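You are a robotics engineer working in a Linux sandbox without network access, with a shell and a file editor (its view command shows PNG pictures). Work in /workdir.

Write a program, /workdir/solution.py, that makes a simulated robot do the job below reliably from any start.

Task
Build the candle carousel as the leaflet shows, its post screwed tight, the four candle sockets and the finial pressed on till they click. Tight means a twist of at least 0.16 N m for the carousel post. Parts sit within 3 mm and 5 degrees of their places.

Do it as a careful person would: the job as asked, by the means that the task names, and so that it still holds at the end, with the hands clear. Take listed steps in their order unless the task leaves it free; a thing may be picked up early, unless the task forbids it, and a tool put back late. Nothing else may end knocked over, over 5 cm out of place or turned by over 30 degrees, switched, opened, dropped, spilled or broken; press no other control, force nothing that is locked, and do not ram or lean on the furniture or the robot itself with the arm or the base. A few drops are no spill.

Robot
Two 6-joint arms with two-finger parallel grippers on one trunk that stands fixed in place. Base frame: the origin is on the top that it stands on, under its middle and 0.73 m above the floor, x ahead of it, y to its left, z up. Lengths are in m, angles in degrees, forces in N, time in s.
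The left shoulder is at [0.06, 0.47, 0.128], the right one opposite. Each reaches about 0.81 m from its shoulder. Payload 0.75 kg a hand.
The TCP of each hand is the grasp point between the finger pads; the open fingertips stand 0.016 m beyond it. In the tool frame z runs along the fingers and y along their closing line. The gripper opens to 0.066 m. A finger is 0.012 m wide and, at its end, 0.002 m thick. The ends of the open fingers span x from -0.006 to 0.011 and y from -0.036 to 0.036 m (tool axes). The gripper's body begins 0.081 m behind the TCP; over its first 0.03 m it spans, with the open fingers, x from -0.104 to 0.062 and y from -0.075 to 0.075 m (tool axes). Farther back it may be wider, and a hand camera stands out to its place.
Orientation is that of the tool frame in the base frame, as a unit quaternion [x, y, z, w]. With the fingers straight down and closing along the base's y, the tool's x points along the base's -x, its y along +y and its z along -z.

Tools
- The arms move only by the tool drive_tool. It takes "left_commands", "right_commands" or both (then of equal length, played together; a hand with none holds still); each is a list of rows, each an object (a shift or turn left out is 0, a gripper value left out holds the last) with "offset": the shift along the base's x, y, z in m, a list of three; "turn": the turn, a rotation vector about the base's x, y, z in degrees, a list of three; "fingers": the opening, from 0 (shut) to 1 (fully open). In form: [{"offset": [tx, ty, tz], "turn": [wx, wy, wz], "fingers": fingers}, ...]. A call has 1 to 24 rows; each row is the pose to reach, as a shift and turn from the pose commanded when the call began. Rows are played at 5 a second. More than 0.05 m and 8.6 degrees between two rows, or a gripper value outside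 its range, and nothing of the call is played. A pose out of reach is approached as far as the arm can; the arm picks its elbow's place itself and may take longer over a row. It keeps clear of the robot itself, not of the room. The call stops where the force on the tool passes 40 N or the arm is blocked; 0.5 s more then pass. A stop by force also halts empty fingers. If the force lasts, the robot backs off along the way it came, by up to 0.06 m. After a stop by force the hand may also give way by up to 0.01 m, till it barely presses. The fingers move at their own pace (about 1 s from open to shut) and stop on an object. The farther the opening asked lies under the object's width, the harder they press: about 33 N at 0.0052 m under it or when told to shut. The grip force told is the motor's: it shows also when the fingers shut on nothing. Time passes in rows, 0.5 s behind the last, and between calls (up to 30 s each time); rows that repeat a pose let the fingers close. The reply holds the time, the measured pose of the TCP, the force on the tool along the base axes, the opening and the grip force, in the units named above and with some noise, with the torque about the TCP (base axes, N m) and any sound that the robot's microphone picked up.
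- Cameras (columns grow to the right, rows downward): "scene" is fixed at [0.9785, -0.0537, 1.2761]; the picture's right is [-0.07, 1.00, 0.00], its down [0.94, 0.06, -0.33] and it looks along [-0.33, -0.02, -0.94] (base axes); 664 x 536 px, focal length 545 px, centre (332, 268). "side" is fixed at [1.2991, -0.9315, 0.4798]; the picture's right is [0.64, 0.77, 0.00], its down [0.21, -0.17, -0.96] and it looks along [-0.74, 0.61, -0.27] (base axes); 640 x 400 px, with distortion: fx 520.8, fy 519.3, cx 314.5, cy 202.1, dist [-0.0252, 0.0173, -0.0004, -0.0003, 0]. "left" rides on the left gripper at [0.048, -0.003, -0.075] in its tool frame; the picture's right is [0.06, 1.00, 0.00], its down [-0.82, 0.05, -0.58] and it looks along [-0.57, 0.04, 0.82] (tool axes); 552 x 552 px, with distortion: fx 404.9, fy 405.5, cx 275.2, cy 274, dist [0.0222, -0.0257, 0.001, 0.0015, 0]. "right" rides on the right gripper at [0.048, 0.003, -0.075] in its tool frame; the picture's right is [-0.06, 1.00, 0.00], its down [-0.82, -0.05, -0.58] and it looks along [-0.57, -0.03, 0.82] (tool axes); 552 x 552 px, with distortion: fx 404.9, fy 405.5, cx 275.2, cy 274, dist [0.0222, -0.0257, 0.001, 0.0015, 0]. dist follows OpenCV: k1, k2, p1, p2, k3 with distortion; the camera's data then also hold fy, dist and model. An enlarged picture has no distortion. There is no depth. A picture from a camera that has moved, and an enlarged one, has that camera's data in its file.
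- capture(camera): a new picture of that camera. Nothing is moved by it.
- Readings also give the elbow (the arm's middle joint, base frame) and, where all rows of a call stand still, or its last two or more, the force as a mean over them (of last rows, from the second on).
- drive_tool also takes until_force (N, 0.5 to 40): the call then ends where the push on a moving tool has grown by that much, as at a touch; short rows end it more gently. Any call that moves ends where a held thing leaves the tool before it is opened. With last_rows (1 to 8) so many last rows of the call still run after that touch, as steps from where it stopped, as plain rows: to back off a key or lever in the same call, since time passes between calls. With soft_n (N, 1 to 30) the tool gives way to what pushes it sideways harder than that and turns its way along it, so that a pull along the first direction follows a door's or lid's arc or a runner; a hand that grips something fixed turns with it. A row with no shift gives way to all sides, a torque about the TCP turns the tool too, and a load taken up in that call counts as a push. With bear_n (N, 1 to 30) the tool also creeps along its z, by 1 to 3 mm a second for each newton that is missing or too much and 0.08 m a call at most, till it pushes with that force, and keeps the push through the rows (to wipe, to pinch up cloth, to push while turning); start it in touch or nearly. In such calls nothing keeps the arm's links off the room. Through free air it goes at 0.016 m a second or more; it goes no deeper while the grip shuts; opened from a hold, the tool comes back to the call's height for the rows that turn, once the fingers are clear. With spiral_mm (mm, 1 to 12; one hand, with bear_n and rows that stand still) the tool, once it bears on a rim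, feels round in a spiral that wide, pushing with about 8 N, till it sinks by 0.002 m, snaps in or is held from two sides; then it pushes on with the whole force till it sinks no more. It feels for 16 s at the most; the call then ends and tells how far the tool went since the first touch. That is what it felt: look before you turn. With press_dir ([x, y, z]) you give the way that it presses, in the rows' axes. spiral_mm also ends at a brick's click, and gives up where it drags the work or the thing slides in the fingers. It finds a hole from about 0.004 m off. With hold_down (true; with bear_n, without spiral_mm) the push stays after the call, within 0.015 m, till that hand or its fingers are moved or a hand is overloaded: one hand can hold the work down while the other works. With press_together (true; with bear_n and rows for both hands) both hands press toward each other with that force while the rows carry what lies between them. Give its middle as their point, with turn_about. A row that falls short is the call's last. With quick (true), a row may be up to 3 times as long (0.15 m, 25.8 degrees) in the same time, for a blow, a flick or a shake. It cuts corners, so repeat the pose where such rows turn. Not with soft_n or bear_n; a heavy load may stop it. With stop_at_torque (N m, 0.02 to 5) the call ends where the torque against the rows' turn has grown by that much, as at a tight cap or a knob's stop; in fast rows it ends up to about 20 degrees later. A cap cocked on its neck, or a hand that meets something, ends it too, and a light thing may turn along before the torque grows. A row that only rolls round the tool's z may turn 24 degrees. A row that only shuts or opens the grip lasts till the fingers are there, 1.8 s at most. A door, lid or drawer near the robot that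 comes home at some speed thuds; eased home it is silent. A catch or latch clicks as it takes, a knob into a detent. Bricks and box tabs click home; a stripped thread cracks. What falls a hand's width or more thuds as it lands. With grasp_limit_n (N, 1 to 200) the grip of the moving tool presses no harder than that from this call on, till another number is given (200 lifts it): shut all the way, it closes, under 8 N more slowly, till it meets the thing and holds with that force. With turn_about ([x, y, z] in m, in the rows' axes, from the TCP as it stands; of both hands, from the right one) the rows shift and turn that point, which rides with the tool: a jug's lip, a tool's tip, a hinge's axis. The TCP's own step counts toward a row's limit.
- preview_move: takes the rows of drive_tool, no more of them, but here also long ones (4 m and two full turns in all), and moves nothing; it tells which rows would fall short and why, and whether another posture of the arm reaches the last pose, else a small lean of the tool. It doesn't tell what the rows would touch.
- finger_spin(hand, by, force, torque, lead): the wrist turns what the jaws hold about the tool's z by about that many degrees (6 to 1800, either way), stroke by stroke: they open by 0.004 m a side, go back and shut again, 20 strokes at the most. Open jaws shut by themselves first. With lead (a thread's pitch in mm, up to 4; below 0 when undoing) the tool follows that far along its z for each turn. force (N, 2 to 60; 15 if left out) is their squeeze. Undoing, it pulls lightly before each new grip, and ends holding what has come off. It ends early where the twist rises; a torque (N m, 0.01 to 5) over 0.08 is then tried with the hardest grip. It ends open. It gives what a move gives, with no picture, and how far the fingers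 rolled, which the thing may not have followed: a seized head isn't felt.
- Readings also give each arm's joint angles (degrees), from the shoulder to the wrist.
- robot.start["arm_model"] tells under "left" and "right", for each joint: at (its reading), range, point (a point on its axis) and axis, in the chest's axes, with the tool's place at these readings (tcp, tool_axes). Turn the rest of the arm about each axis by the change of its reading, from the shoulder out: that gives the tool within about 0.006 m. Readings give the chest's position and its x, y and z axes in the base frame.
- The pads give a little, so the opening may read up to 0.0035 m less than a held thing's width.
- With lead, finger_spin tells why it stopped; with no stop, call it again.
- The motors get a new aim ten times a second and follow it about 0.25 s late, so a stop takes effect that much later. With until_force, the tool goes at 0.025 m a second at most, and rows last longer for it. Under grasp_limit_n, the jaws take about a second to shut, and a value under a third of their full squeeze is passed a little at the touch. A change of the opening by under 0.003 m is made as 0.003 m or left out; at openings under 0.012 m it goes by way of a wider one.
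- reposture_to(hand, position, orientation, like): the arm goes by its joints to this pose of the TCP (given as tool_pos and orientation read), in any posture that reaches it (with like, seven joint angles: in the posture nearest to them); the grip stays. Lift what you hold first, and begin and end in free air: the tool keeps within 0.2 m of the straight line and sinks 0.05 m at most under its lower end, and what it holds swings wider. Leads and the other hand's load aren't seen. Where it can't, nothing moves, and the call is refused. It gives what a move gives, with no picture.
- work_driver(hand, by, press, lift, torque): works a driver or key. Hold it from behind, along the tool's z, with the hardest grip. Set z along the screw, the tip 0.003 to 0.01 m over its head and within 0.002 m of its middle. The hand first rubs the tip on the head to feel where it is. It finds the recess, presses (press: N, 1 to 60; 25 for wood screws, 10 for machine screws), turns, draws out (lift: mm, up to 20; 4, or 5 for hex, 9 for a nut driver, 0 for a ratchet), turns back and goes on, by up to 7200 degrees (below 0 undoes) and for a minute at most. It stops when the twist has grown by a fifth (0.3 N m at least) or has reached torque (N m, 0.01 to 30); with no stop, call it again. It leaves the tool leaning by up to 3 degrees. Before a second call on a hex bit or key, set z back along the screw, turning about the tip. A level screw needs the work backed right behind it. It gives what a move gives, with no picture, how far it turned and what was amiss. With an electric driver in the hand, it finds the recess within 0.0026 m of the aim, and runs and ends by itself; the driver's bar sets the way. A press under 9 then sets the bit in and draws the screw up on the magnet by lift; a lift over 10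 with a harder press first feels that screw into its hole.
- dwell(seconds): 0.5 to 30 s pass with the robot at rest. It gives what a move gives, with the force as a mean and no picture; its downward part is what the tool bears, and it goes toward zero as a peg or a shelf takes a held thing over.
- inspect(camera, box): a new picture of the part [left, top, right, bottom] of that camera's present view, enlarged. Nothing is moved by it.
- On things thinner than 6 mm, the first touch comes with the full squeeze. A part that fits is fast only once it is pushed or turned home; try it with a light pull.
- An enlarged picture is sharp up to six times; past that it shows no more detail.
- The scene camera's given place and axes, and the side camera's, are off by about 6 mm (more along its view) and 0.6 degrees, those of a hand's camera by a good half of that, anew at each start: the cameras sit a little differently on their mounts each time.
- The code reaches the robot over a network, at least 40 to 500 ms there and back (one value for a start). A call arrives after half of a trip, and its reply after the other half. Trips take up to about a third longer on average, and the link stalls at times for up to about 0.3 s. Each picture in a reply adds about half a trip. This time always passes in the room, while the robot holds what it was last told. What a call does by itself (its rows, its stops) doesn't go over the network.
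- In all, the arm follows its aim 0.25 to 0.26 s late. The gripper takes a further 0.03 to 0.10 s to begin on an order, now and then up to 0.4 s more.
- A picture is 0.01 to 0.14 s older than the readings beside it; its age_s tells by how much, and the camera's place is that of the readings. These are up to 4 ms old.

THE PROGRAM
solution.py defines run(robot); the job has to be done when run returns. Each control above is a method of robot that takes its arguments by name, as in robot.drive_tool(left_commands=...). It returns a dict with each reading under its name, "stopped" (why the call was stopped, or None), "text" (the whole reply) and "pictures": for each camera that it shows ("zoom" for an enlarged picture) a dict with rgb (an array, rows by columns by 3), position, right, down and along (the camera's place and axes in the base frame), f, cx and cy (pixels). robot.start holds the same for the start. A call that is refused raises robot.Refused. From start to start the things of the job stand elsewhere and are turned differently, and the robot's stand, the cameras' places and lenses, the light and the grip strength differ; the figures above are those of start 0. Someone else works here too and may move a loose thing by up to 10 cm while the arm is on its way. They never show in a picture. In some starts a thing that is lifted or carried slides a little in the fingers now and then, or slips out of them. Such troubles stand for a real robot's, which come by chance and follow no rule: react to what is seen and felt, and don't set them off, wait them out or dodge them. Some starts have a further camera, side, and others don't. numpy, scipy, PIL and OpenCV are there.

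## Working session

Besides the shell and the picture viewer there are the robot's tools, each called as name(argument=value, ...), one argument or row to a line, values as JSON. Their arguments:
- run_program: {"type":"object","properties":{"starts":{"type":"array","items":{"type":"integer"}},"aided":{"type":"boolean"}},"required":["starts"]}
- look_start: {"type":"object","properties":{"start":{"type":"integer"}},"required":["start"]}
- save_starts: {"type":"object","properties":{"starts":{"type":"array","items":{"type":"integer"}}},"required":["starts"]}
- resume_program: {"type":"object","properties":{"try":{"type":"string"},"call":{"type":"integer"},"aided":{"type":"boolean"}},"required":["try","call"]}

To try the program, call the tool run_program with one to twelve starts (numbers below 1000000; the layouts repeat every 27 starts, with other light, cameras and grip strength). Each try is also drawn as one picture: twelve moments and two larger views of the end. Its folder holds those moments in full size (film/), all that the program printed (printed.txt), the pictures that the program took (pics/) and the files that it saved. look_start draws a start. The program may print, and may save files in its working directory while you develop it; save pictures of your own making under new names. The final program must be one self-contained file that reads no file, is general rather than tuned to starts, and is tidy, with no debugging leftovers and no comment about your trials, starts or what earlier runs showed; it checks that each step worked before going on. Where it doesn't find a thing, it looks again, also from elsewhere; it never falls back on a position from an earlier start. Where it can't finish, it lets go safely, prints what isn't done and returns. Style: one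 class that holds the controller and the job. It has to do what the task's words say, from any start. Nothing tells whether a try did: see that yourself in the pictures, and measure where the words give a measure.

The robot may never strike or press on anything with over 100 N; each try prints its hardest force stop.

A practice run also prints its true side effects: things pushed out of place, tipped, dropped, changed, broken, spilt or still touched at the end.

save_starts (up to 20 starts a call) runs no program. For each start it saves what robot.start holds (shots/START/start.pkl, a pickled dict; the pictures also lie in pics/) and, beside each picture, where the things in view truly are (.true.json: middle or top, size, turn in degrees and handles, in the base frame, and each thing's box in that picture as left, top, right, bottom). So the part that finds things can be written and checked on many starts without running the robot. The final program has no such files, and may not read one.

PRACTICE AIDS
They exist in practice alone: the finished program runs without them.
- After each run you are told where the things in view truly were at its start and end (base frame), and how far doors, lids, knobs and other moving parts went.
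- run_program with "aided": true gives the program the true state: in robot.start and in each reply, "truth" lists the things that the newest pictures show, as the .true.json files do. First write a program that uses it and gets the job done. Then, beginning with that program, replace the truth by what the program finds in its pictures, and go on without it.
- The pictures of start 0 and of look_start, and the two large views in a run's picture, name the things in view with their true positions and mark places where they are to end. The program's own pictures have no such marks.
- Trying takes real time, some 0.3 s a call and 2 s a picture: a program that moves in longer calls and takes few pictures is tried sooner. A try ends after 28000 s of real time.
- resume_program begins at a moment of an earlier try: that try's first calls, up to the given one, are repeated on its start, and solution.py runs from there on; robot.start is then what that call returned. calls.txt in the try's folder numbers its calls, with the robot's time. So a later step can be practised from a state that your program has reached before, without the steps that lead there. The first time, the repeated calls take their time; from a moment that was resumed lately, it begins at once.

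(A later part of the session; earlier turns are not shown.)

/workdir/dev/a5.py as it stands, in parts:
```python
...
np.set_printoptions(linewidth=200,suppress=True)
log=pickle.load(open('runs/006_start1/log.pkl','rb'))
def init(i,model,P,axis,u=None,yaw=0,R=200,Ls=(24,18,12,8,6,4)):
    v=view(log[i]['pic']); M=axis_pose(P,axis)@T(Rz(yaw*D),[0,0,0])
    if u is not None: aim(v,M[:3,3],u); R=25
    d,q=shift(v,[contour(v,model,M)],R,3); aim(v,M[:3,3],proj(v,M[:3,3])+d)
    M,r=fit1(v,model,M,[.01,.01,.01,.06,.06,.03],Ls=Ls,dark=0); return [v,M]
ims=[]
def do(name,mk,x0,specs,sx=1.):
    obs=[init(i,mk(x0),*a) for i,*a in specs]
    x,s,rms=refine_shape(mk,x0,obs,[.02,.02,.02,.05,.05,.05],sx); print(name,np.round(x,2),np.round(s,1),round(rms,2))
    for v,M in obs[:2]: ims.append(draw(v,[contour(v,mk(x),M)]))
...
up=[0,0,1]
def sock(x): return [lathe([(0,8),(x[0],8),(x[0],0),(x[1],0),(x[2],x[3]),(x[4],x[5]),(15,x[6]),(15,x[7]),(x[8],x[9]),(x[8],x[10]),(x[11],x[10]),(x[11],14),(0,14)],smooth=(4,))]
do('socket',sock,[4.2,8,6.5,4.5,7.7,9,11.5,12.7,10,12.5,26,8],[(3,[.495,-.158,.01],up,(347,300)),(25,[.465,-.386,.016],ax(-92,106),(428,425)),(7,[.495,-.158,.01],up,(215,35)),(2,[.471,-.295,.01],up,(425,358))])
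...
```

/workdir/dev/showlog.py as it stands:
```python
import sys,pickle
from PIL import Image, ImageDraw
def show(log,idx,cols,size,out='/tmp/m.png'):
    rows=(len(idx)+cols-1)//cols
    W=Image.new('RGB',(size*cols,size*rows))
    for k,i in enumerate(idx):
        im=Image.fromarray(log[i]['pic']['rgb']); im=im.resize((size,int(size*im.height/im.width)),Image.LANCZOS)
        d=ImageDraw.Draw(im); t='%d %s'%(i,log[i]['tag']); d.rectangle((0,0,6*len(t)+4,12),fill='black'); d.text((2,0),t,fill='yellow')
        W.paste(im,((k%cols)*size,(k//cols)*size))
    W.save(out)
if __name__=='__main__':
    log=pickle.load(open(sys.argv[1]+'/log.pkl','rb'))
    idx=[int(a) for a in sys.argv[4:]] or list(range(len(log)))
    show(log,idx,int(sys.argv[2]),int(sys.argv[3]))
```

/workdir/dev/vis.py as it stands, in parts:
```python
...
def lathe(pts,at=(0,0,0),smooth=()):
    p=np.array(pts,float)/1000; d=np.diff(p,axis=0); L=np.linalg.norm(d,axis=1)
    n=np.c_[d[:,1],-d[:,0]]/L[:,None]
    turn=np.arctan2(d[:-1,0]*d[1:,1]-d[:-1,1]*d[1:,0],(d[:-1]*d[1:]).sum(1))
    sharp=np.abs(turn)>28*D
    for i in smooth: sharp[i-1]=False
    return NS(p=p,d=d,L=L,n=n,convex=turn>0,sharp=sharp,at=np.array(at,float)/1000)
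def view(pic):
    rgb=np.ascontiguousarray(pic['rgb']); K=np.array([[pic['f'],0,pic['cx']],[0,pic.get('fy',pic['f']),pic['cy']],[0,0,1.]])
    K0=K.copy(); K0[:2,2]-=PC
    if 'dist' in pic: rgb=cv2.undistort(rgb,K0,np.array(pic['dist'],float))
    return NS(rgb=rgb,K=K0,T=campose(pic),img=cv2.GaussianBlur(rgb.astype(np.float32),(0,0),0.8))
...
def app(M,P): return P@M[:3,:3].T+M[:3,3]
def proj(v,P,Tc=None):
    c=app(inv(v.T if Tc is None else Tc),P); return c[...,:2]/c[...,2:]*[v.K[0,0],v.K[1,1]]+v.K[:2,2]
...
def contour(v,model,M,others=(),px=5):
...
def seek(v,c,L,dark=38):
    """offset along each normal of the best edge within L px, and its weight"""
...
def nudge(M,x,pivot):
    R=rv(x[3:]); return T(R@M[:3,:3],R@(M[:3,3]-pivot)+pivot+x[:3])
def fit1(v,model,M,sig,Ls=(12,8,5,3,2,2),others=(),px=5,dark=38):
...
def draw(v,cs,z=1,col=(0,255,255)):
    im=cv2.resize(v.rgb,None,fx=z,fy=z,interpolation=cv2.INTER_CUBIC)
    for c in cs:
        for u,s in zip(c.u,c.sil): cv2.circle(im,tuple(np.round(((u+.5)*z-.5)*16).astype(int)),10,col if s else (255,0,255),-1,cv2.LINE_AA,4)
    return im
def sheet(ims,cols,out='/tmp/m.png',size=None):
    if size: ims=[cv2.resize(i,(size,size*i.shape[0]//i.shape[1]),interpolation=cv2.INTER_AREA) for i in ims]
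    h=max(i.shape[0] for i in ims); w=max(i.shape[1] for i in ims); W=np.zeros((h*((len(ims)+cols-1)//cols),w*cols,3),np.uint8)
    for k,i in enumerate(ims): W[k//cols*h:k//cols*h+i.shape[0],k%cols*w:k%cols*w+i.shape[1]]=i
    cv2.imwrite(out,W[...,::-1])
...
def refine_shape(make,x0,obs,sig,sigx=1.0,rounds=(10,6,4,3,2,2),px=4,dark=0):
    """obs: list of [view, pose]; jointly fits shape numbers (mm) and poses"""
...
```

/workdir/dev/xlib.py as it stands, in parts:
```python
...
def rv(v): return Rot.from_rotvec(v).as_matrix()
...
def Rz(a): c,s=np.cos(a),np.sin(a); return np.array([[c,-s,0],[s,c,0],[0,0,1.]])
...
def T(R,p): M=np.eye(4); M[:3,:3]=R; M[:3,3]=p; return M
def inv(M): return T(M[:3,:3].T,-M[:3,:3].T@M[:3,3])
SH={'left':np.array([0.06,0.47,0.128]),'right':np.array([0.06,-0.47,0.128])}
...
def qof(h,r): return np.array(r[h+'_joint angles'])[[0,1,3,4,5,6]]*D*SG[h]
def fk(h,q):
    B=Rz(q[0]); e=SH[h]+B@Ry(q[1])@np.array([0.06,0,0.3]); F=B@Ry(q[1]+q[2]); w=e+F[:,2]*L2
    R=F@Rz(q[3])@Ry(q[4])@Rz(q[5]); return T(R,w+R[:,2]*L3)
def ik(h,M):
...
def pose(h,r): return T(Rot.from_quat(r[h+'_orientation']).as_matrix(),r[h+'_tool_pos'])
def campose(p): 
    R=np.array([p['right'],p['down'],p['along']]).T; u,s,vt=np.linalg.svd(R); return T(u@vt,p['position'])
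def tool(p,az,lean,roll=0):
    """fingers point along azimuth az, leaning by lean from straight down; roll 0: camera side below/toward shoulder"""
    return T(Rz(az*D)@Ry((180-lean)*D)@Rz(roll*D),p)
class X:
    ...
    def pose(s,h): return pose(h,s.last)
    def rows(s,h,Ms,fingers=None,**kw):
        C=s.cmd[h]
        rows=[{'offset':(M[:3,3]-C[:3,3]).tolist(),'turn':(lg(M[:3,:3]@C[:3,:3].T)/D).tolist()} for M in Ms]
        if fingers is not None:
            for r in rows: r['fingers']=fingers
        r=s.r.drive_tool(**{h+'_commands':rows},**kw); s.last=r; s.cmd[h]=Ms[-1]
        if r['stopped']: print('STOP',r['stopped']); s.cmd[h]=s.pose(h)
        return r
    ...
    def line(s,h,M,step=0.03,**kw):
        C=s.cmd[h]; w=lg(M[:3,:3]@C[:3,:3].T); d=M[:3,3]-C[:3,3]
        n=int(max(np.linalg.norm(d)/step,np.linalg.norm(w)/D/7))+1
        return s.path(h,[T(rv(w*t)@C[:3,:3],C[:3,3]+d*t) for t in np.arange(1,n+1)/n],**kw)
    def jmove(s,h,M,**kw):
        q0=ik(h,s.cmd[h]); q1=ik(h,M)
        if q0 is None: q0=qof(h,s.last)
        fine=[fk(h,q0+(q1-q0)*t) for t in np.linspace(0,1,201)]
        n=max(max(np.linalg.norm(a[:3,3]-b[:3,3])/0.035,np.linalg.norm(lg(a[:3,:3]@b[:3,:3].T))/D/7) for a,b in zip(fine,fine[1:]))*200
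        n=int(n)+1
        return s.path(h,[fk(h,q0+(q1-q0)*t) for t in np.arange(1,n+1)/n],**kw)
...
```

```bash
cd /workdir
d=$(ls -d runs/*_start1 | tail -1); echo $d; cat $d/printed.txt; python3 dev/showlog.py $d 5 380
```

```text
runs/008_start1
```

View /tmp/m.png

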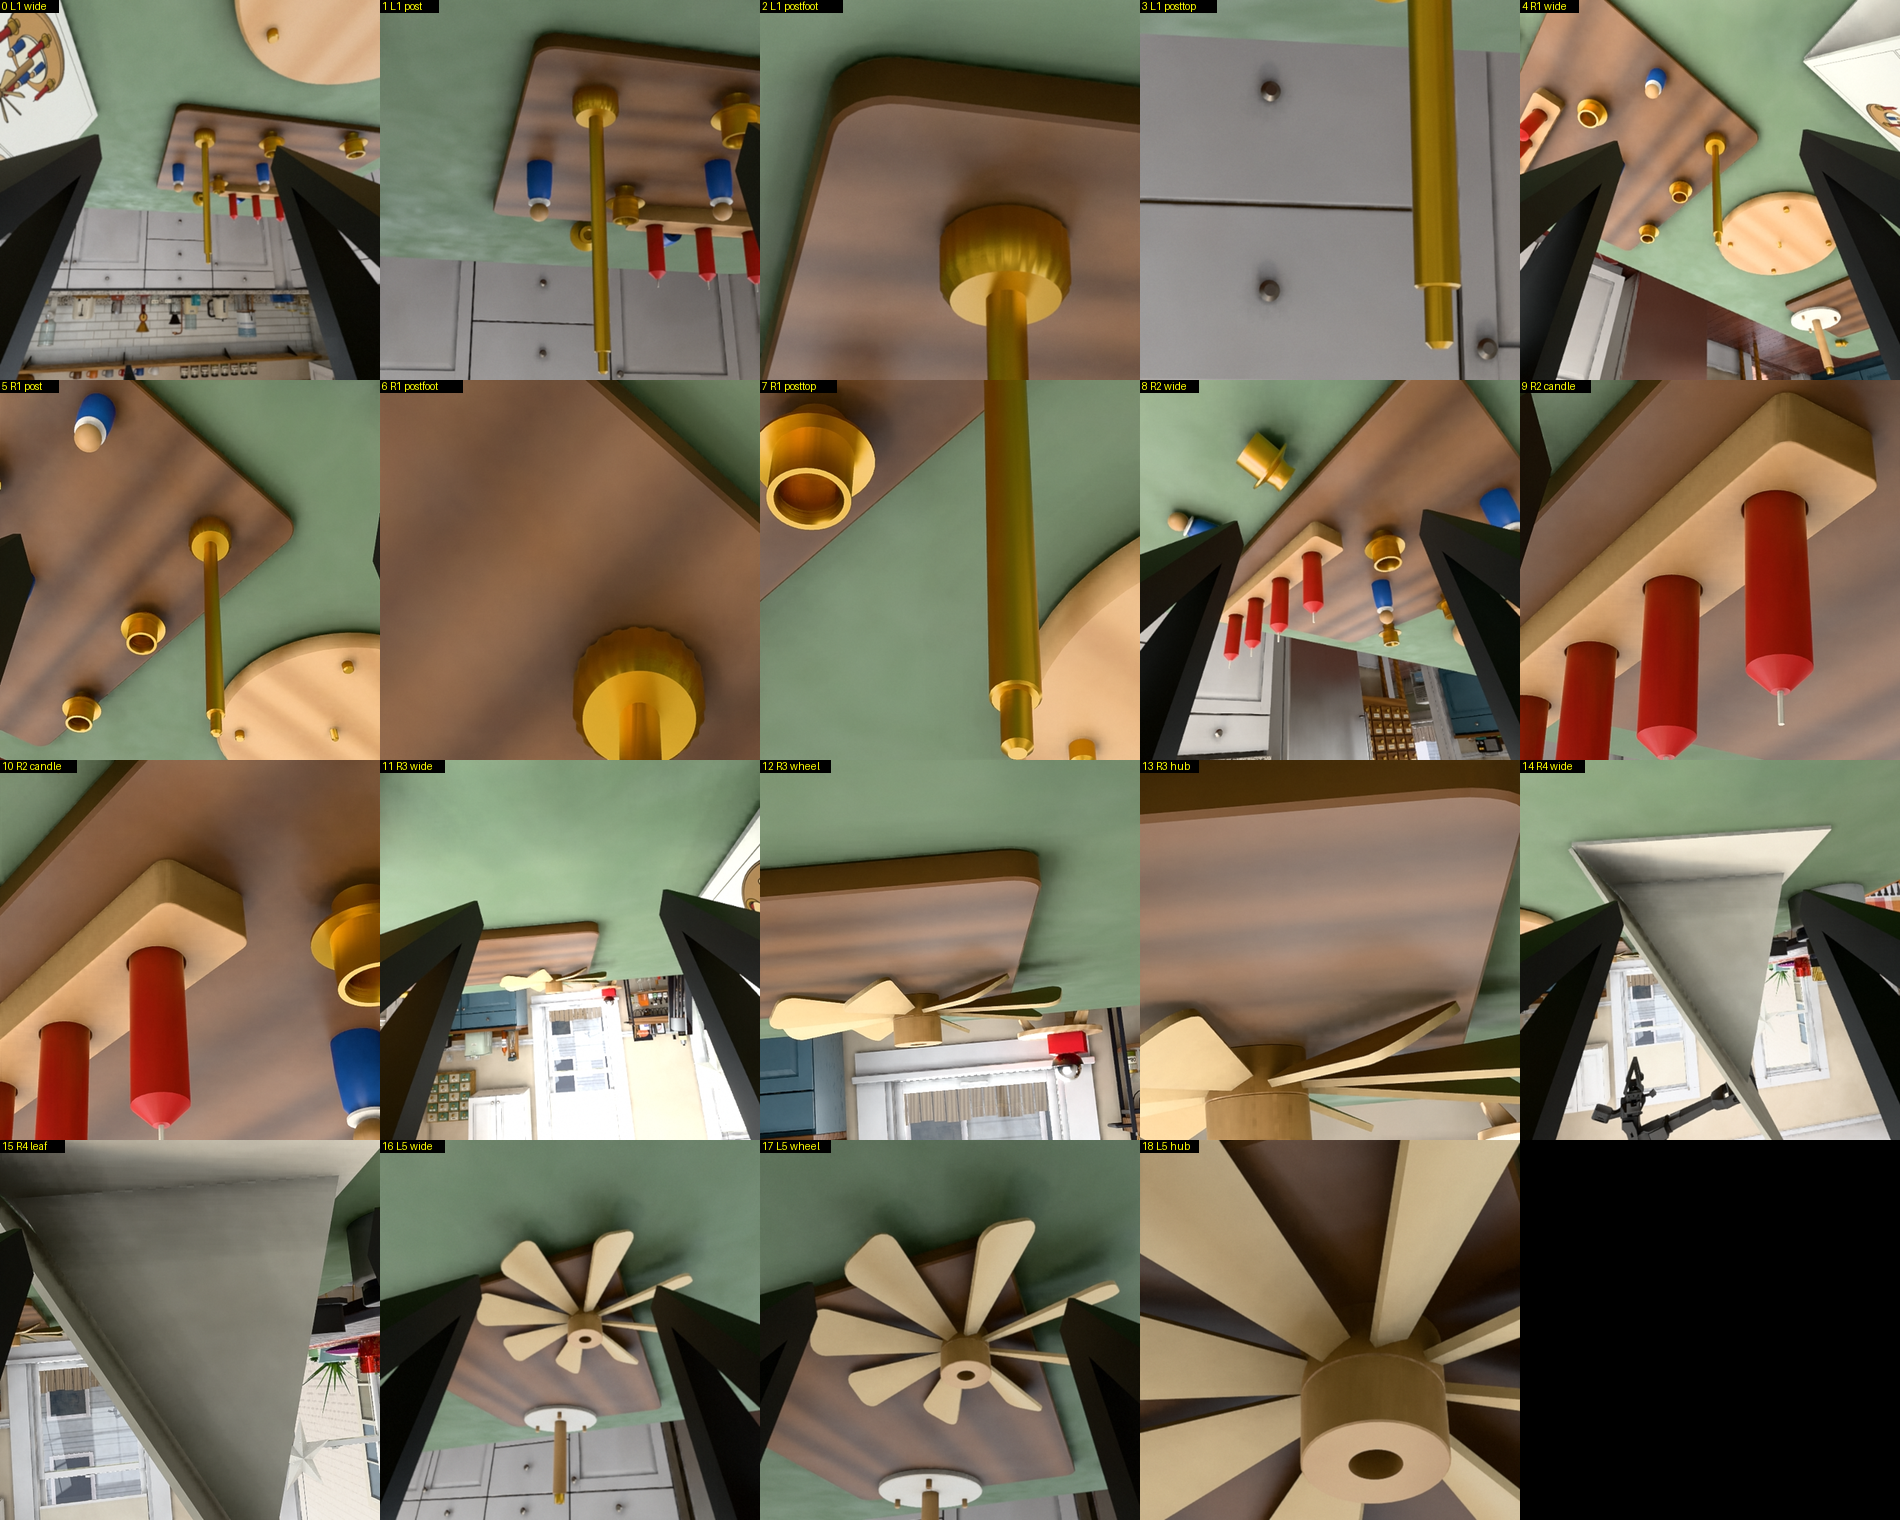

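```bash
cd /workdir/dev; cat > a7.py <<'EOF'
from vis import *
import pickle,sys
from scipy.optimize import least_squares
exec(open('a5.py').read().split("def sock(x)")[0].replace("006_start1","008_start1"))
def post(x): return [lathe([(0,0),(x[0],0),(x[0],x[1]),(x[2],x[3]),(x[4],x[3]),(x[4],x[5]),(x[4]-.5,x[5]+.5),(x[6],x[5]+.5),(x[6],151),(x[7],152),(0,152)],smooth=(2,))]
x0=[12.8,9,11,12,4,140,2.5,1.5]
obs=[init(1,post(x0),[.415,-.17,.01],up,(313,140)),init(5,post(x0),[.415,-.17,.01],up,(305,220))]
for i,j in((2,0),(3,0),(6,1),(7,1)):
    z=view(log[i]['pic']); z.T=obs[j][0].T; obs.append([z,obs[j][1]])
x,s,rms=refine_shape(post,x0,obs[:2],[.02,.02,.02,.05,.05,.05],1.5); print('post',np.round(x,2),np.round(s,1),round(rms,2))
for k,j in((2,0),(3,0),(4,1),(5,1)): obs[k][1]=obs[j][1]
x,s,rms=refine_shape(post,x,obs,[.0003,.0003,.0003,.002,.002,.002],1.5); print('post',np.round(x,2),np.round(s,1),round(rms,2))
for v,M in obs[2:4]: ims.append(draw(v,[contour(v,post(x),M)]))
def can(x): return [lathe([(7,17),(7,x[0]),(x[1],x[2]),(x[3],x[2]),(x[3],59),(0,59)])]
do('candle',can,[49,2,53,.6],[(9,[.509,-.335,.01],up,(366,110))])
# wheel
l6=pickle.load(open('runs/006_start1/log.pkl','rb'))
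def hub(x): return [lathe([(0,0),(x[0],0),(x[0],x[1]),(x[0]-.4,x[1]+.3),(x[0],x[1]+.6),(x[0],26),(x[2],26),(x[2],10),(0,10)])]
def blades(x):
    zb,tw,w0,w1,u1,w2,u2,ph=x; P=[];Tn=[]
    o=np.array([(14,-w0),(u1,-w1),(u2-1.8,-w1+(w1-w2)*.3),(u2,-w2),(u2,w2),(u2-1.8,w1-(w1-w2)*.3),(u1,w1),(14,w0)])
    for a,b,n in zip(o,o[1:],(12,1,1,3,1,1,12)):
        for t in (np.arange(n)+.5)/n: P.append(a+(b-a)*t); Tn.append((b-a)/np.linalg.norm(b-a))
    P=np.c_[P,np.ones(len(P))];Tn=np.c_[Tn,np.zeros(len(Tn))]; Rs=[Rz((45*k+ph)*D)@rv([tw*D,0,0]) for k in range(8)]
    return np.vstack([P@R.T+[0,0,zb] for R in Rs])/1000,np.vstack([Tn@R.T for R in Rs])
W=[.384,.439,.01]; hx=[11,14,4]
obs=[init(17,hub(hx),W,up,(299,285),11)]; log8=log; log=l6; obs.append(init(37,hub(hx),W,up,(283,300),11)); log=log8
def bc(v,M,x):
    P,Tn=blades(x); u=proj(v,app(M,P)); t=proj(v,app(M,P+Tn*1e-4))-u; t/=np.linalg.norm(t,axis=1,keepdims=True)
    return NS(P=P,u=u,n=np.c_[-t[:,1],t[:,0]],sil=np.ones(len(u),bool),w=np.ones(len(u)))
best=max((sum(seek(v,bc(v,M,[9,tw,3.5,12,74,7,80,ph]),8)[1].sum() for v,M in obs),tw,ph) for tw in(-30,30) for ph in range(0,45,2)); print(best)
x=np.r_[9,best[1],3.5,12,74,7,80,best[2],hx]
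for L in(14,10,8,6,4,3,2,2):
    data=[]
    for v,M in obs:
        c=bc(v,M,x[:8]); off,w=seek(v,c,L); h=contour(v,hub(x[8:]),M,px=4); o2,w2=seek(v,h,L); data.append((c,off,w,h,o2,w2))
    def res(y):
        r=[(y[:11]-x)*.5,y[11:]*30]
        for k,((v,M),(c,off,w,h,o2,w2)) in enumerate(zip(obs,data)):
            M=nudge(M,y[11+6*k:17+6*k],M[:3,3]); s=hub(y[8:11])[0]; j=h.idx[:,0].astype(int); rz=s.p[j]+s.d[j]*h.idx[:,1:2]; P=np.c_[rz[:,0]*np.cos(h.idx[:,2]),rz[:,0]*np.sin(h.idx[:,2]),rz[:,1]]
            r+=[(((proj(v,app(M,blades(y[:8])[0]))-c.u)*c.n).sum(1)-off)*w,(((proj(v,app(M,P))-h.u)*h.n).sum(1)-o2)*w2]
        return np.concatenate(r)
    y=least_squares(res,np.r_[x,np.zeros(12)],loss='cauchy',f_scale=max(.5,L/4),x_scale=np.r_[np.ones(11),np.ones(12)*.003]).x; x=y[:11]
    for k,o in enumerate(obs): o[1]=nudge(o[1],y[11+6*k:17+6*k],o[1][:3,3])
print('wheel',np.round(x,2))
for v,M in obs: ims.append(draw(v,[bc(v,M,x[:8]),contour(v,hub(x[8:]),M)]))
z=view(log[18]['pic']); z.T=obs[0][0].T; ims.append(draw(z,[bc(z,obs[0][1],x[:8]),contour(z,hub(x[8:]),obs[0][1])]))
sheet(ims,3,size=480)
EOF
python3 a7.py
```

```text
post [ 12.83  10.3   10.98  14.95   3.89 141.65   2.26   1.31] [0.  0.4 0.1 0.1 0.  0.1 0.  0.1] 0.22
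post [ 12.89  10.27  10.98  13.94   3.93 141.61   2.35   1.37] [0.  0.1 0.  0.  0.  0.  0.  0. ] 0.24
candle [48.58  1.75 51.27  0.71] [0.2 0.1 0.1 0. ] 0.18
(np.float32(256.87604), -30, 8)
wheel [  5.05   0.     2.24  13.46 106.21   6.66 118.98   7.57  19.24  25.84   6.69]
```

View /tmp/m.png

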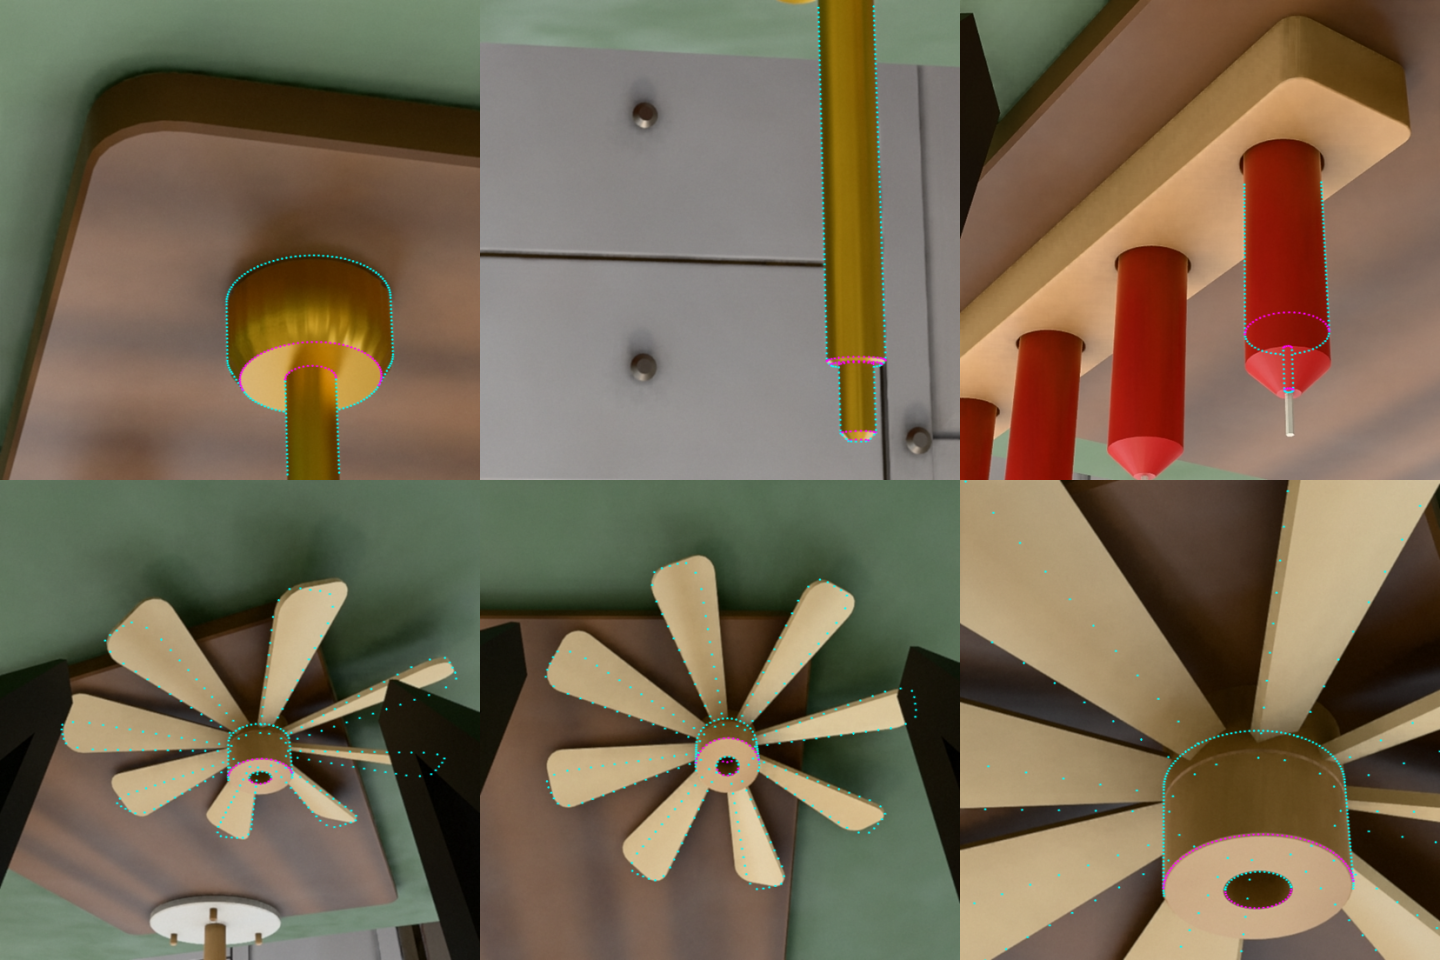

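```bash
cd /workdir/dev; python3 - <<'EOF'
s=open('a7.py').read()
a=s.index("def post(x)"); b=s.index("def can(x)"); s=s[:a]+s[b:]
s=s.replace("do('candle',can,[49,2,53,.6],[(9,[.509,-.335,.01],up,(366,110))])","""v=view(log[9]['pic']); M=T(np.eye(3),[.509,-.335,.01]); aim(v,M[:3,3]+[0,0,.053],(378,451)); x0=[49,1.7,53,.7]
M,r=fit1(v,can(x0),M,[.01,.01,.01,.01,.01,.01],Ls=(8,6,4,3)); obs=[[v,M]]; print('candle',refine_shape(can,x0,obs,[.01,.01,.01,.01,.01,.01],1.5,rounds=(8,6,4,3,2))); ims.append(draw(v,[contour(v,can(x0),obs[0][1])]))""")
a=s.index("obs=[init(17"); b=s.index("def bc(")
s=s[:a]+"""obs=[]
for e,u in((log[17],(299,341)),(l6[37],(284,328))):
    v=view(e['pic']); M=T(Rz(11*D),W); aim(v,M[:3,3]+[0,0,.026],u); obs.append([v,M])
"""+s[b:]
s=s.replace("r=[(y[:11]-x)*.5,y[11:]*30]","r=[(y[:11]-x)*np.r_[1,1,1,1,1,1,1e3,1,1,1,1]*.5,y[11:]*np.tile([100,100,100,100,100,100],2)]")
s=s.replace("for L in(14,10,8,6,4,3,2,2)","for L in(10,10,8,8,6,6,4,4,3,2,2)")
s=s.replace("def hub(x): return [lathe([(0,0),(x[0],0),(x[0],x[1]),(x[0]-.4,x[1]+.3),(x[0],x[1]+.6),","def hub(x): return [lathe([(x[0],x[1]),")
open('a7.py','w').write(s)
EOF
python3 a7.py
```

```text
candle (array([49.0464367 ,  1.99763069, 54.11929946,  0.57071656]), array([0.08589623, 0.02948913, 0.08607801, 0.0210598 ]), np.float64(0.20238228559424806))
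(np.float32(404.51886), 30, 6)
wheel [ 8.33 27.83  3.66 13.12 73.36  6.81 80.    4.89 12.94 14.65  4.51]
```

View /tmp/m.png

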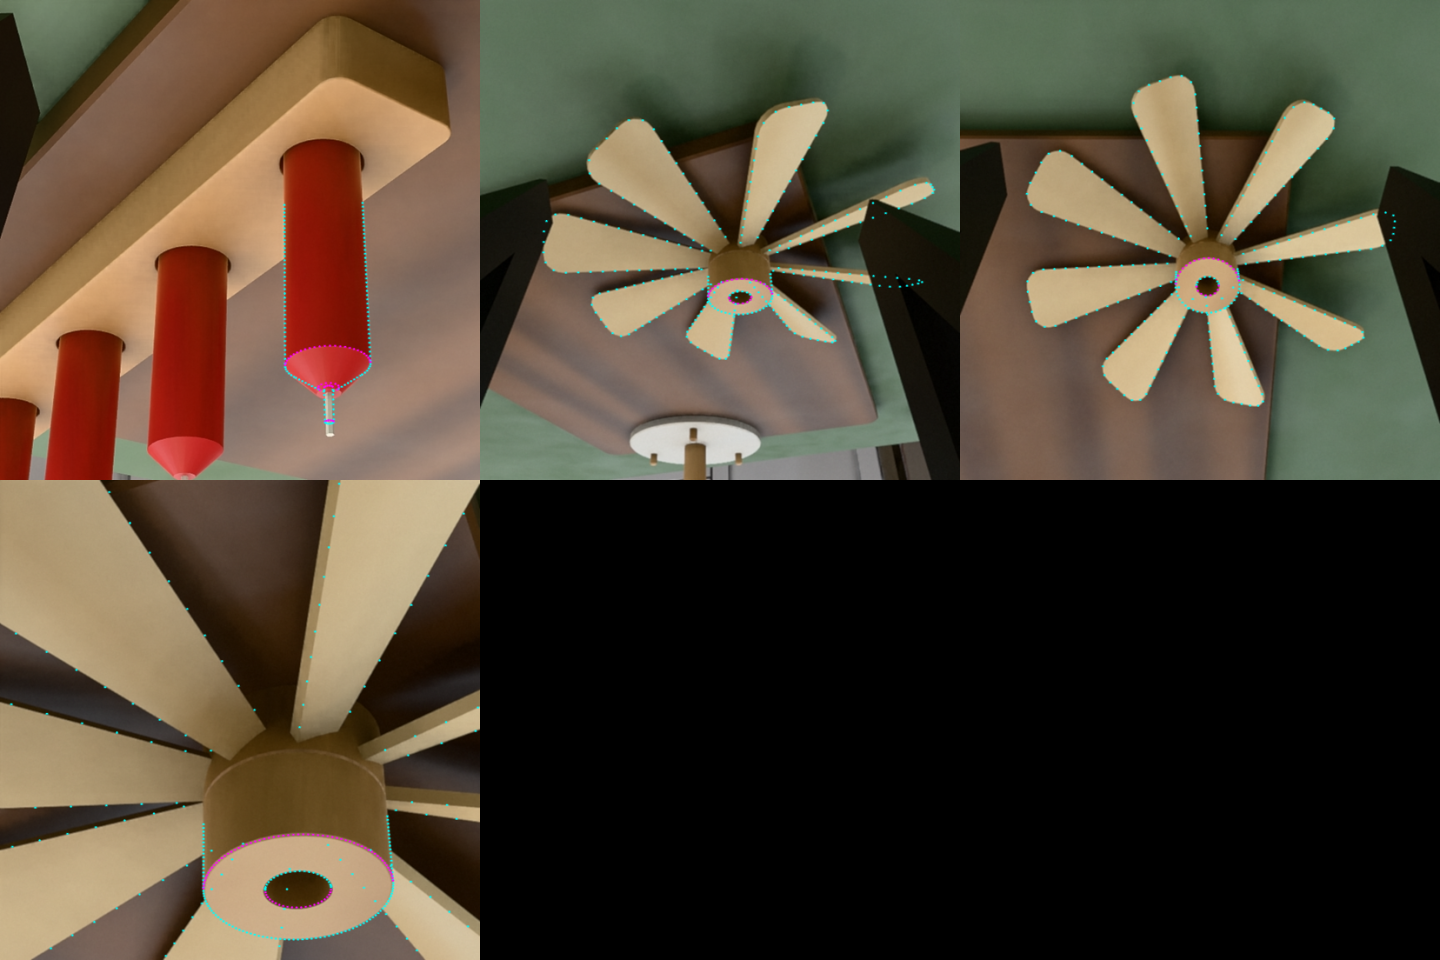

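```bash
cd /workdir
cd dev; cat > a8.py <<'EOF'
from xlib import *
np.set_printoptions(linewidth=200,suppress=True,precision=2)
for s in [0,2,5]:
    log=pickle.load(open(f'runs/005_start{s}/log.pkl','rb'))
    for h in SH:
        es=[e for e in log if e['cam']==h]
        m=np.array([(inv(pose(h,e['read']))@campose(e['pic']))[:3,2:].T.ravel() for e in es])*1000
        d=np.array([(fk(h,qof(h,e['read']))-pose(h,e['read']))[:3,3] for e in es])*1000
        lag=np.array([ik(h,e['cmd'][h])-qof(h,e['read']) for e in es])/D; qs=np.array([ik(h,e['cmd'][h]) for e in es]); dq=np.sign(np.diff(qs,axis=0))
        print(s,h[0],'mount',m.mean(0),m.std(0),'fk',d.mean(0),d.std(0))
        print('    lag*dir',(lag[1:]*dq).mean(0),'sd',(lag[1:]*dq).std(0),'bias',lag.mean(0))
EOF
python3 a8.py; cd ..; cat > dev/e5.py <<'EOF'
def run(robot):
    np.set_printoptions(linewidth=200,suppress=True,precision=2)
    x=X(robot); h='right'
    for a in ['left','right']:
        M=x.cmd[a].copy(); M[2,3]=0.33; x.line(a,M)
    x.jmove('left',tool([0.35,0.6,0.33],0,0)); x.jmove('right',tool([0.35,-0.5,0.33],0,0))
    x.jmove(h,tool([0.46,0.02,0.25],50,40)); M=tool([0.46,0.02,0.1],50,40); x.line(h,M); q0=ik(h,M)
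    rec=[]
    def go(tag,qs,**kw):
        r=x.rows(h,[fk(h,q) for q in qs],**kw); rec.append((tag,qs[-1],{k:v for k,v in r.items() if k!='pictures'}))
    for i in range(8): go('rest',[q0]*(2 if i<5 else 15))
    q=q0.copy()
    for sg in(1,-1,1):
        for i in range(25 if sg<0 else 16):
            q=q+sg*0.06*D*np.array([1,1,1,2,2,2]); go('step',[q]*2)
    rng=np.random.default_rng(0)
    for i in range(10):
        q=q0+rng.normal(size=6)*1.0*D; go('jump',[q]*2)
        amp=np.array([.4,.5,.7,1.2,1.2,1.2])*D
        go('dither',[q+amp*a for a in(1,-.85,.7,-.55,.4,-.25,.1,0,0)])
    pickle.dump(rec,open('rec.pkl','wb'))
    # touch the base with shut fingers
    x.rows(h,[x.cmd[h]]*6,fingers=0.0)
    B=x.cmd[h].copy(); B[:3,3]=[0.44,0.04,0.06]; x.line(h,B)
    Ms=[T(B[:3,:3],B[:3,3]-[0,0,0.003*i]) for i in range(1,21)]
    r=x.rows(h,Ms,until_force=5); print(r['text'])
    for i in range(2): r=x.rows(h,[x.cmd[h]]*3); print(r['right_tool_pos'],r['right_orientation'],r['right_mean force'],r['right_ft_torque'])
    for i in range(9):
        C=x.cmd[h].copy(); C[2,3]-=0.005; r=x.rows(h,[C]*3); print(r['right_tool_pos'],r['right_orientation'],r['right_mean force'],r['right_ft_torque'],(ik(h,C)-qof(h,r))/D)
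        if r['stopped']: print(r['text']); break
    x.line(h,B); print(x.pose(h)[:3,3]-B[:3,3])
EOF
cat dev/xlib.py dev/e5.py > solution.py
```

```text
0 l mount [-573.81   34.53  818.26   48.4    -2.95  -74.49] [0.9  0.99 0.63 0.59 0.84 0.39] fk [ 0.44 -0.26 -0.49] [0.26 0.32 0.24]
    lag*dir [ 0.09  0.34 -0.56  0.62  0.97 -0.35] sd [0.33 2.93 3.87 0.98 2.65 1.46] bias [-0.01 -2.45  3.02 -0.17 -2.43  0.35]
0 r mount [-574.17  -34.19  818.02   47.81    2.66  -74.47] [0.78 0.72 0.55 0.33 0.32 0.25] fk [ 0.32  0.45 -0.41] [0.27 0.19 0.37]
    lag*dir [ 0.2   0.94 -0.39  1.12  0.2  -0.85] sd [0.29 1.96 2.36 1.46 2.01 1.53] bias [ 0.19 -1.82  1.88  0.06 -1.39 -0.15]
2 l mount [-573.99   34.84  818.12   47.88   -2.34  -74.47] [0.98 1.13 0.67 0.59 0.52 0.41] fk [ 0.33 -0.42 -0.19] [0.26 0.26 0.35]
    lag*dir [ 0.12  0.97  1.41 -0.17  0.47  0.83] sd [0.44 1.22 4.76 1.22 3.11 2.02] bias [ 0.18 -0.77 -4.77 -0.25  2.66  0.54]
2 r mount [-573.76  -34.4   818.3    48.1     3.01  -74.5 ] [0.77 0.97 0.52 0.28 0.3  0.19] fk [ 0.38  0.27 -0.39] [0.3  0.33 0.3 ]
    lag*dir [ 0.23  0.91  0.28  0.63  0.34 -0.47] sd [0.2  1.57 1.46 0.81 1.3  0.67] bias [ 0.1  -1.42  0.67 -0.29 -0.69  0.19]
5 l mount [-574.04   33.47  818.14   47.72   -2.78  -75.09] [1.08 1.04 0.75 0.44 0.47 0.2 ] fk [ 0.33 -0.36 -0.25] [0.23 0.3  0.44]
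    lag*dir [0.17 1.22 0.52 0.13 0.19 0.73] sd [0.43 1.4  2.67 1.47 1.58 1.08] bias [ 0.15 -1.24 -2.19 -0.56  0.89  0.2 ]
5 r mount [-574.13  -35.12  818.01   48.04    3.1   -74.76] [0.99 0.94 0.69 0.28 0.2  0.21] fk [ 0.41  0.32 -0.25] [0.26 0.28 0.34]
    lag*dir [ 0.18  0.97  0.32  0.59  0.54 -0.51] sd [0.24 1.6  1.82 1.06 1.63 0.72] bias [ 0.02 -1.51  1.19 -0.45 -1.06  0.29]
```

run_program(
  starts=[0],
)

```text
start 0: the program ran to its end; ended at 167 s after 106 calls; force stops 0; side effects: none; picture: runs/009_start0/film.png
truly, at the start (base frame, m): carousel base middle [0.464, 0.068, 0.013], turned -160.0 degrees; carousel candle middle [0.65, -0.318, 0.04], turned 94.0 degrees; carousel candle middle [0.606, -0.321, 0.04], turned 94.0 degrees; carousel candle middle [0.562, -0.324, 0.04], turned 94.0 degrees; carousel candle middle [0.518, -0.328, 0.04], turned 94.0 degrees; carousel turntable middle [0.636, 0.344, 0.066], turned 160.0 degrees; choir figure middle [0.479, -0.292, 0.031], turned -136.0 degrees; choir figure middle [0.402, -0.257, 0.031], turned -53.0 degrees; choir figure middle [0.589, -0.202, 0.031], turned 136.0 degrees; carousel fan wheel middle [0.378, 0.449, 0.023], turned 43.0 degrees; carousel post middle [0.412, -0.17, 0.086], turned 94.0 degrees; candle socket middle [0.542, -0.277, 0.023], turned 105.0 degrees; candle socket middle [0.641, -0.185, 0.023], turned -88.0 degrees; candle socket middle [0.491, -0.096, 0.013], turned -1.0 degrees; candle socket middle [0.516, -0.178, 0.023], turned 62.0 degrees; carousel finial middle [0.642, 0.475, 0.008], turned 36.0 degrees
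truly, at the end (base frame, m): carousel base middle [0.462, 0.064, 0.013], turned -160.0 degrees; carousel candle middle [0.65, -0.318, 0.04], turned 94.0 degrees; carousel candle middle [0.606, -0.321, 0.04], turned 94.0 degrees; carousel candle middle [0.562, -0.324, 0.04], turned 94.0 degrees; carousel candle middle [0.518, -0.328, 0.04], turned 94.0 degrees; carousel turntable middle [0.636, 0.344, 0.066], turned 160.0 degrees; choir figure middle [0.479, -0.292, 0.031], turned -136.0 degrees; choir figure middle [0.402, -0.257, 0.031], turned -53.0 degrees; choir figure middle [0.589, -0.202, 0.031], turned 136.0 degrees; carousel fan wheel middle [0.378, 0.449, 0.023], turned 43.0 degrees; carousel post middle [0.412, -0.17, 0.086], turned 94.0 degrees; candle socket middle [0.542, -0.277, 0.023], turned 105.0 degrees; candle socket middle [0.641, -0.185, 0.023], turned -88.0 degrees; candle socket middle [0.491, -0.096, 0.013], turned -1.0 degrees; candle socket middle [0.516, -0.178, 0.023], turned 62.0 degrees; carousel finial middle [0.642, 0.475, 0.008], turned 36.0 degrees
rce on the tool changed by as much as was asked; the commanded pose now lies on the row's line, as far along as the tool got
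t: 149.5
left_tool_pos: [0.3501, 0.601, 0.3318]
left_orientation: [-0.001, 1.0, -0.009, -0.002]
left_wrist_force: [-0.1, -0.4, -0.7]
left_ft_torque: [0.0, 0.0, -0.01]
left_gripper_width: 0.066
left_grasp_force: 0.1
left_joint angles: [-24.8, -4.1, 0.0, 74.7, 0.9, 110.1, -24.4]
left_elbow: [0.0939, 0.4861, 0.4319]
right_tool_pos: [0.4408, 0.0396, 0.0342]
right_orientation: [-0.385, 0.853, 0.143, 0.323]
right_wrist_force: [0.0, -1.6, 0.5]
right_ft_torque: [0.23, -0.11, 0.04]
right_gripper_width: 0.0
right_grasp_force: 23.4
right_joint angles: [54.5, 39.8, 0.0, 77.2, -11.0, 22.3, 14.5]
right_elbow: [0.1979, -0.276, 0.3201]
right joints allow a turn about the tool's z of: [160.0, -190.0]
chest position: [-0.0001, 0.0, 0.1282]
chest axes: [[1.0, 0.0, 0.0], [0.0, 1.0, 0.0], [0.0, 0.0, 1.0]]
stopped in row 13 (right hand): the force on the tool changed by as much as was asked; the commanded pose now lies on the row's line, as far along as the tool got
[0.4406, 0.0393, 0.0342] [-0.385, 0.853, 0.142, 0.322] [0.1, -0.66, 0.01] [0.19, -0.05, 0.02]
[0.4405, 0.0392, 0.0342] [-0.386, 0.853, 0.142, 0.321] [-0.27, -0.67, -0.08] [0.2, -0.12, 0.01]
[0.4412, 0.0404, 0.0351] [-0.385, 0.852, 0.144, 0.324] [-1.2, -1.42, 1.28] [-0.24, 0.1, -0.05] [ 0.05  0.29  0.43 -0.46 -0.51  0.57]
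[0.4416, 0.0416, 0.0352] [-0.383, 0.851, 0.148, 0.327] [0.74, 1.14, 2.68] [-0.16, 0.15, -0.07] [ 0.05  0.67  0.6  -0.7  -0.54  0.73]
[0.4422, 0.0419, 0.0339] [-0.383, 0.85, 0.149, 0.331] [0.17, 0.64, 4.67] [-0.19, 0.17, -0.02] [ 0.05  1.06  0.45 -0.66 -0.46  0.61]
[0.4429, 0.0429, 0.0338] [-0.382, 0.848, 0.151, 0.334] [-2.09, -2.33, 8.07] [-0.22, 0.15, -0.09] [ 0.05  1.46  0.48 -0.54 -0.38  0.61]
[0.4436, 0.0436, 0.0337] [-0.382, 0.847, 0.152, 0.337] [-3.43, -4.38, 10.89] [-0.25, 0.18, -0.06] [ 0.05  1.87  0.6  -0.63 -0.49  0.73]
[0.4443, 0.0446, 0.0338] [-0.381, 0.846, 0.154, 0.34] [-3.87, -4.92, 13.58] [-0.25, 0.19, -0.07] [ 0.05  2.28  0.59 -0.65 -0.39  0.67]
[0.445, 0.0453, 0.0337] [-0.381, 0.844, 0.156, 0.344] [-4.46, -6.01, 16.9] [-0.28, 0.23, -0.06] [ 0.05  2.81  0.47 -0.59 -0.18  0.73]
[0.4454, 0.0458, 0.0337] [-0.38, 0.842, 0.158, 0.348] [-5.45, -7.28, 18.1] [-0.33, 0.22, -0.06] [ 0.05  3.25  0.34 -0.55 -0.16  0.72]
[0.4459, 0.0464, 0.0335] [-0.379, 0.842, 0.159, 0.35] [-9.41, -12.8, 20.97] [-0.31, 0.2, -0.02] [ 0.05  3.69  0.38 -0.64 -0.23  0.73]
[-0.   -0.   -0.02]
```

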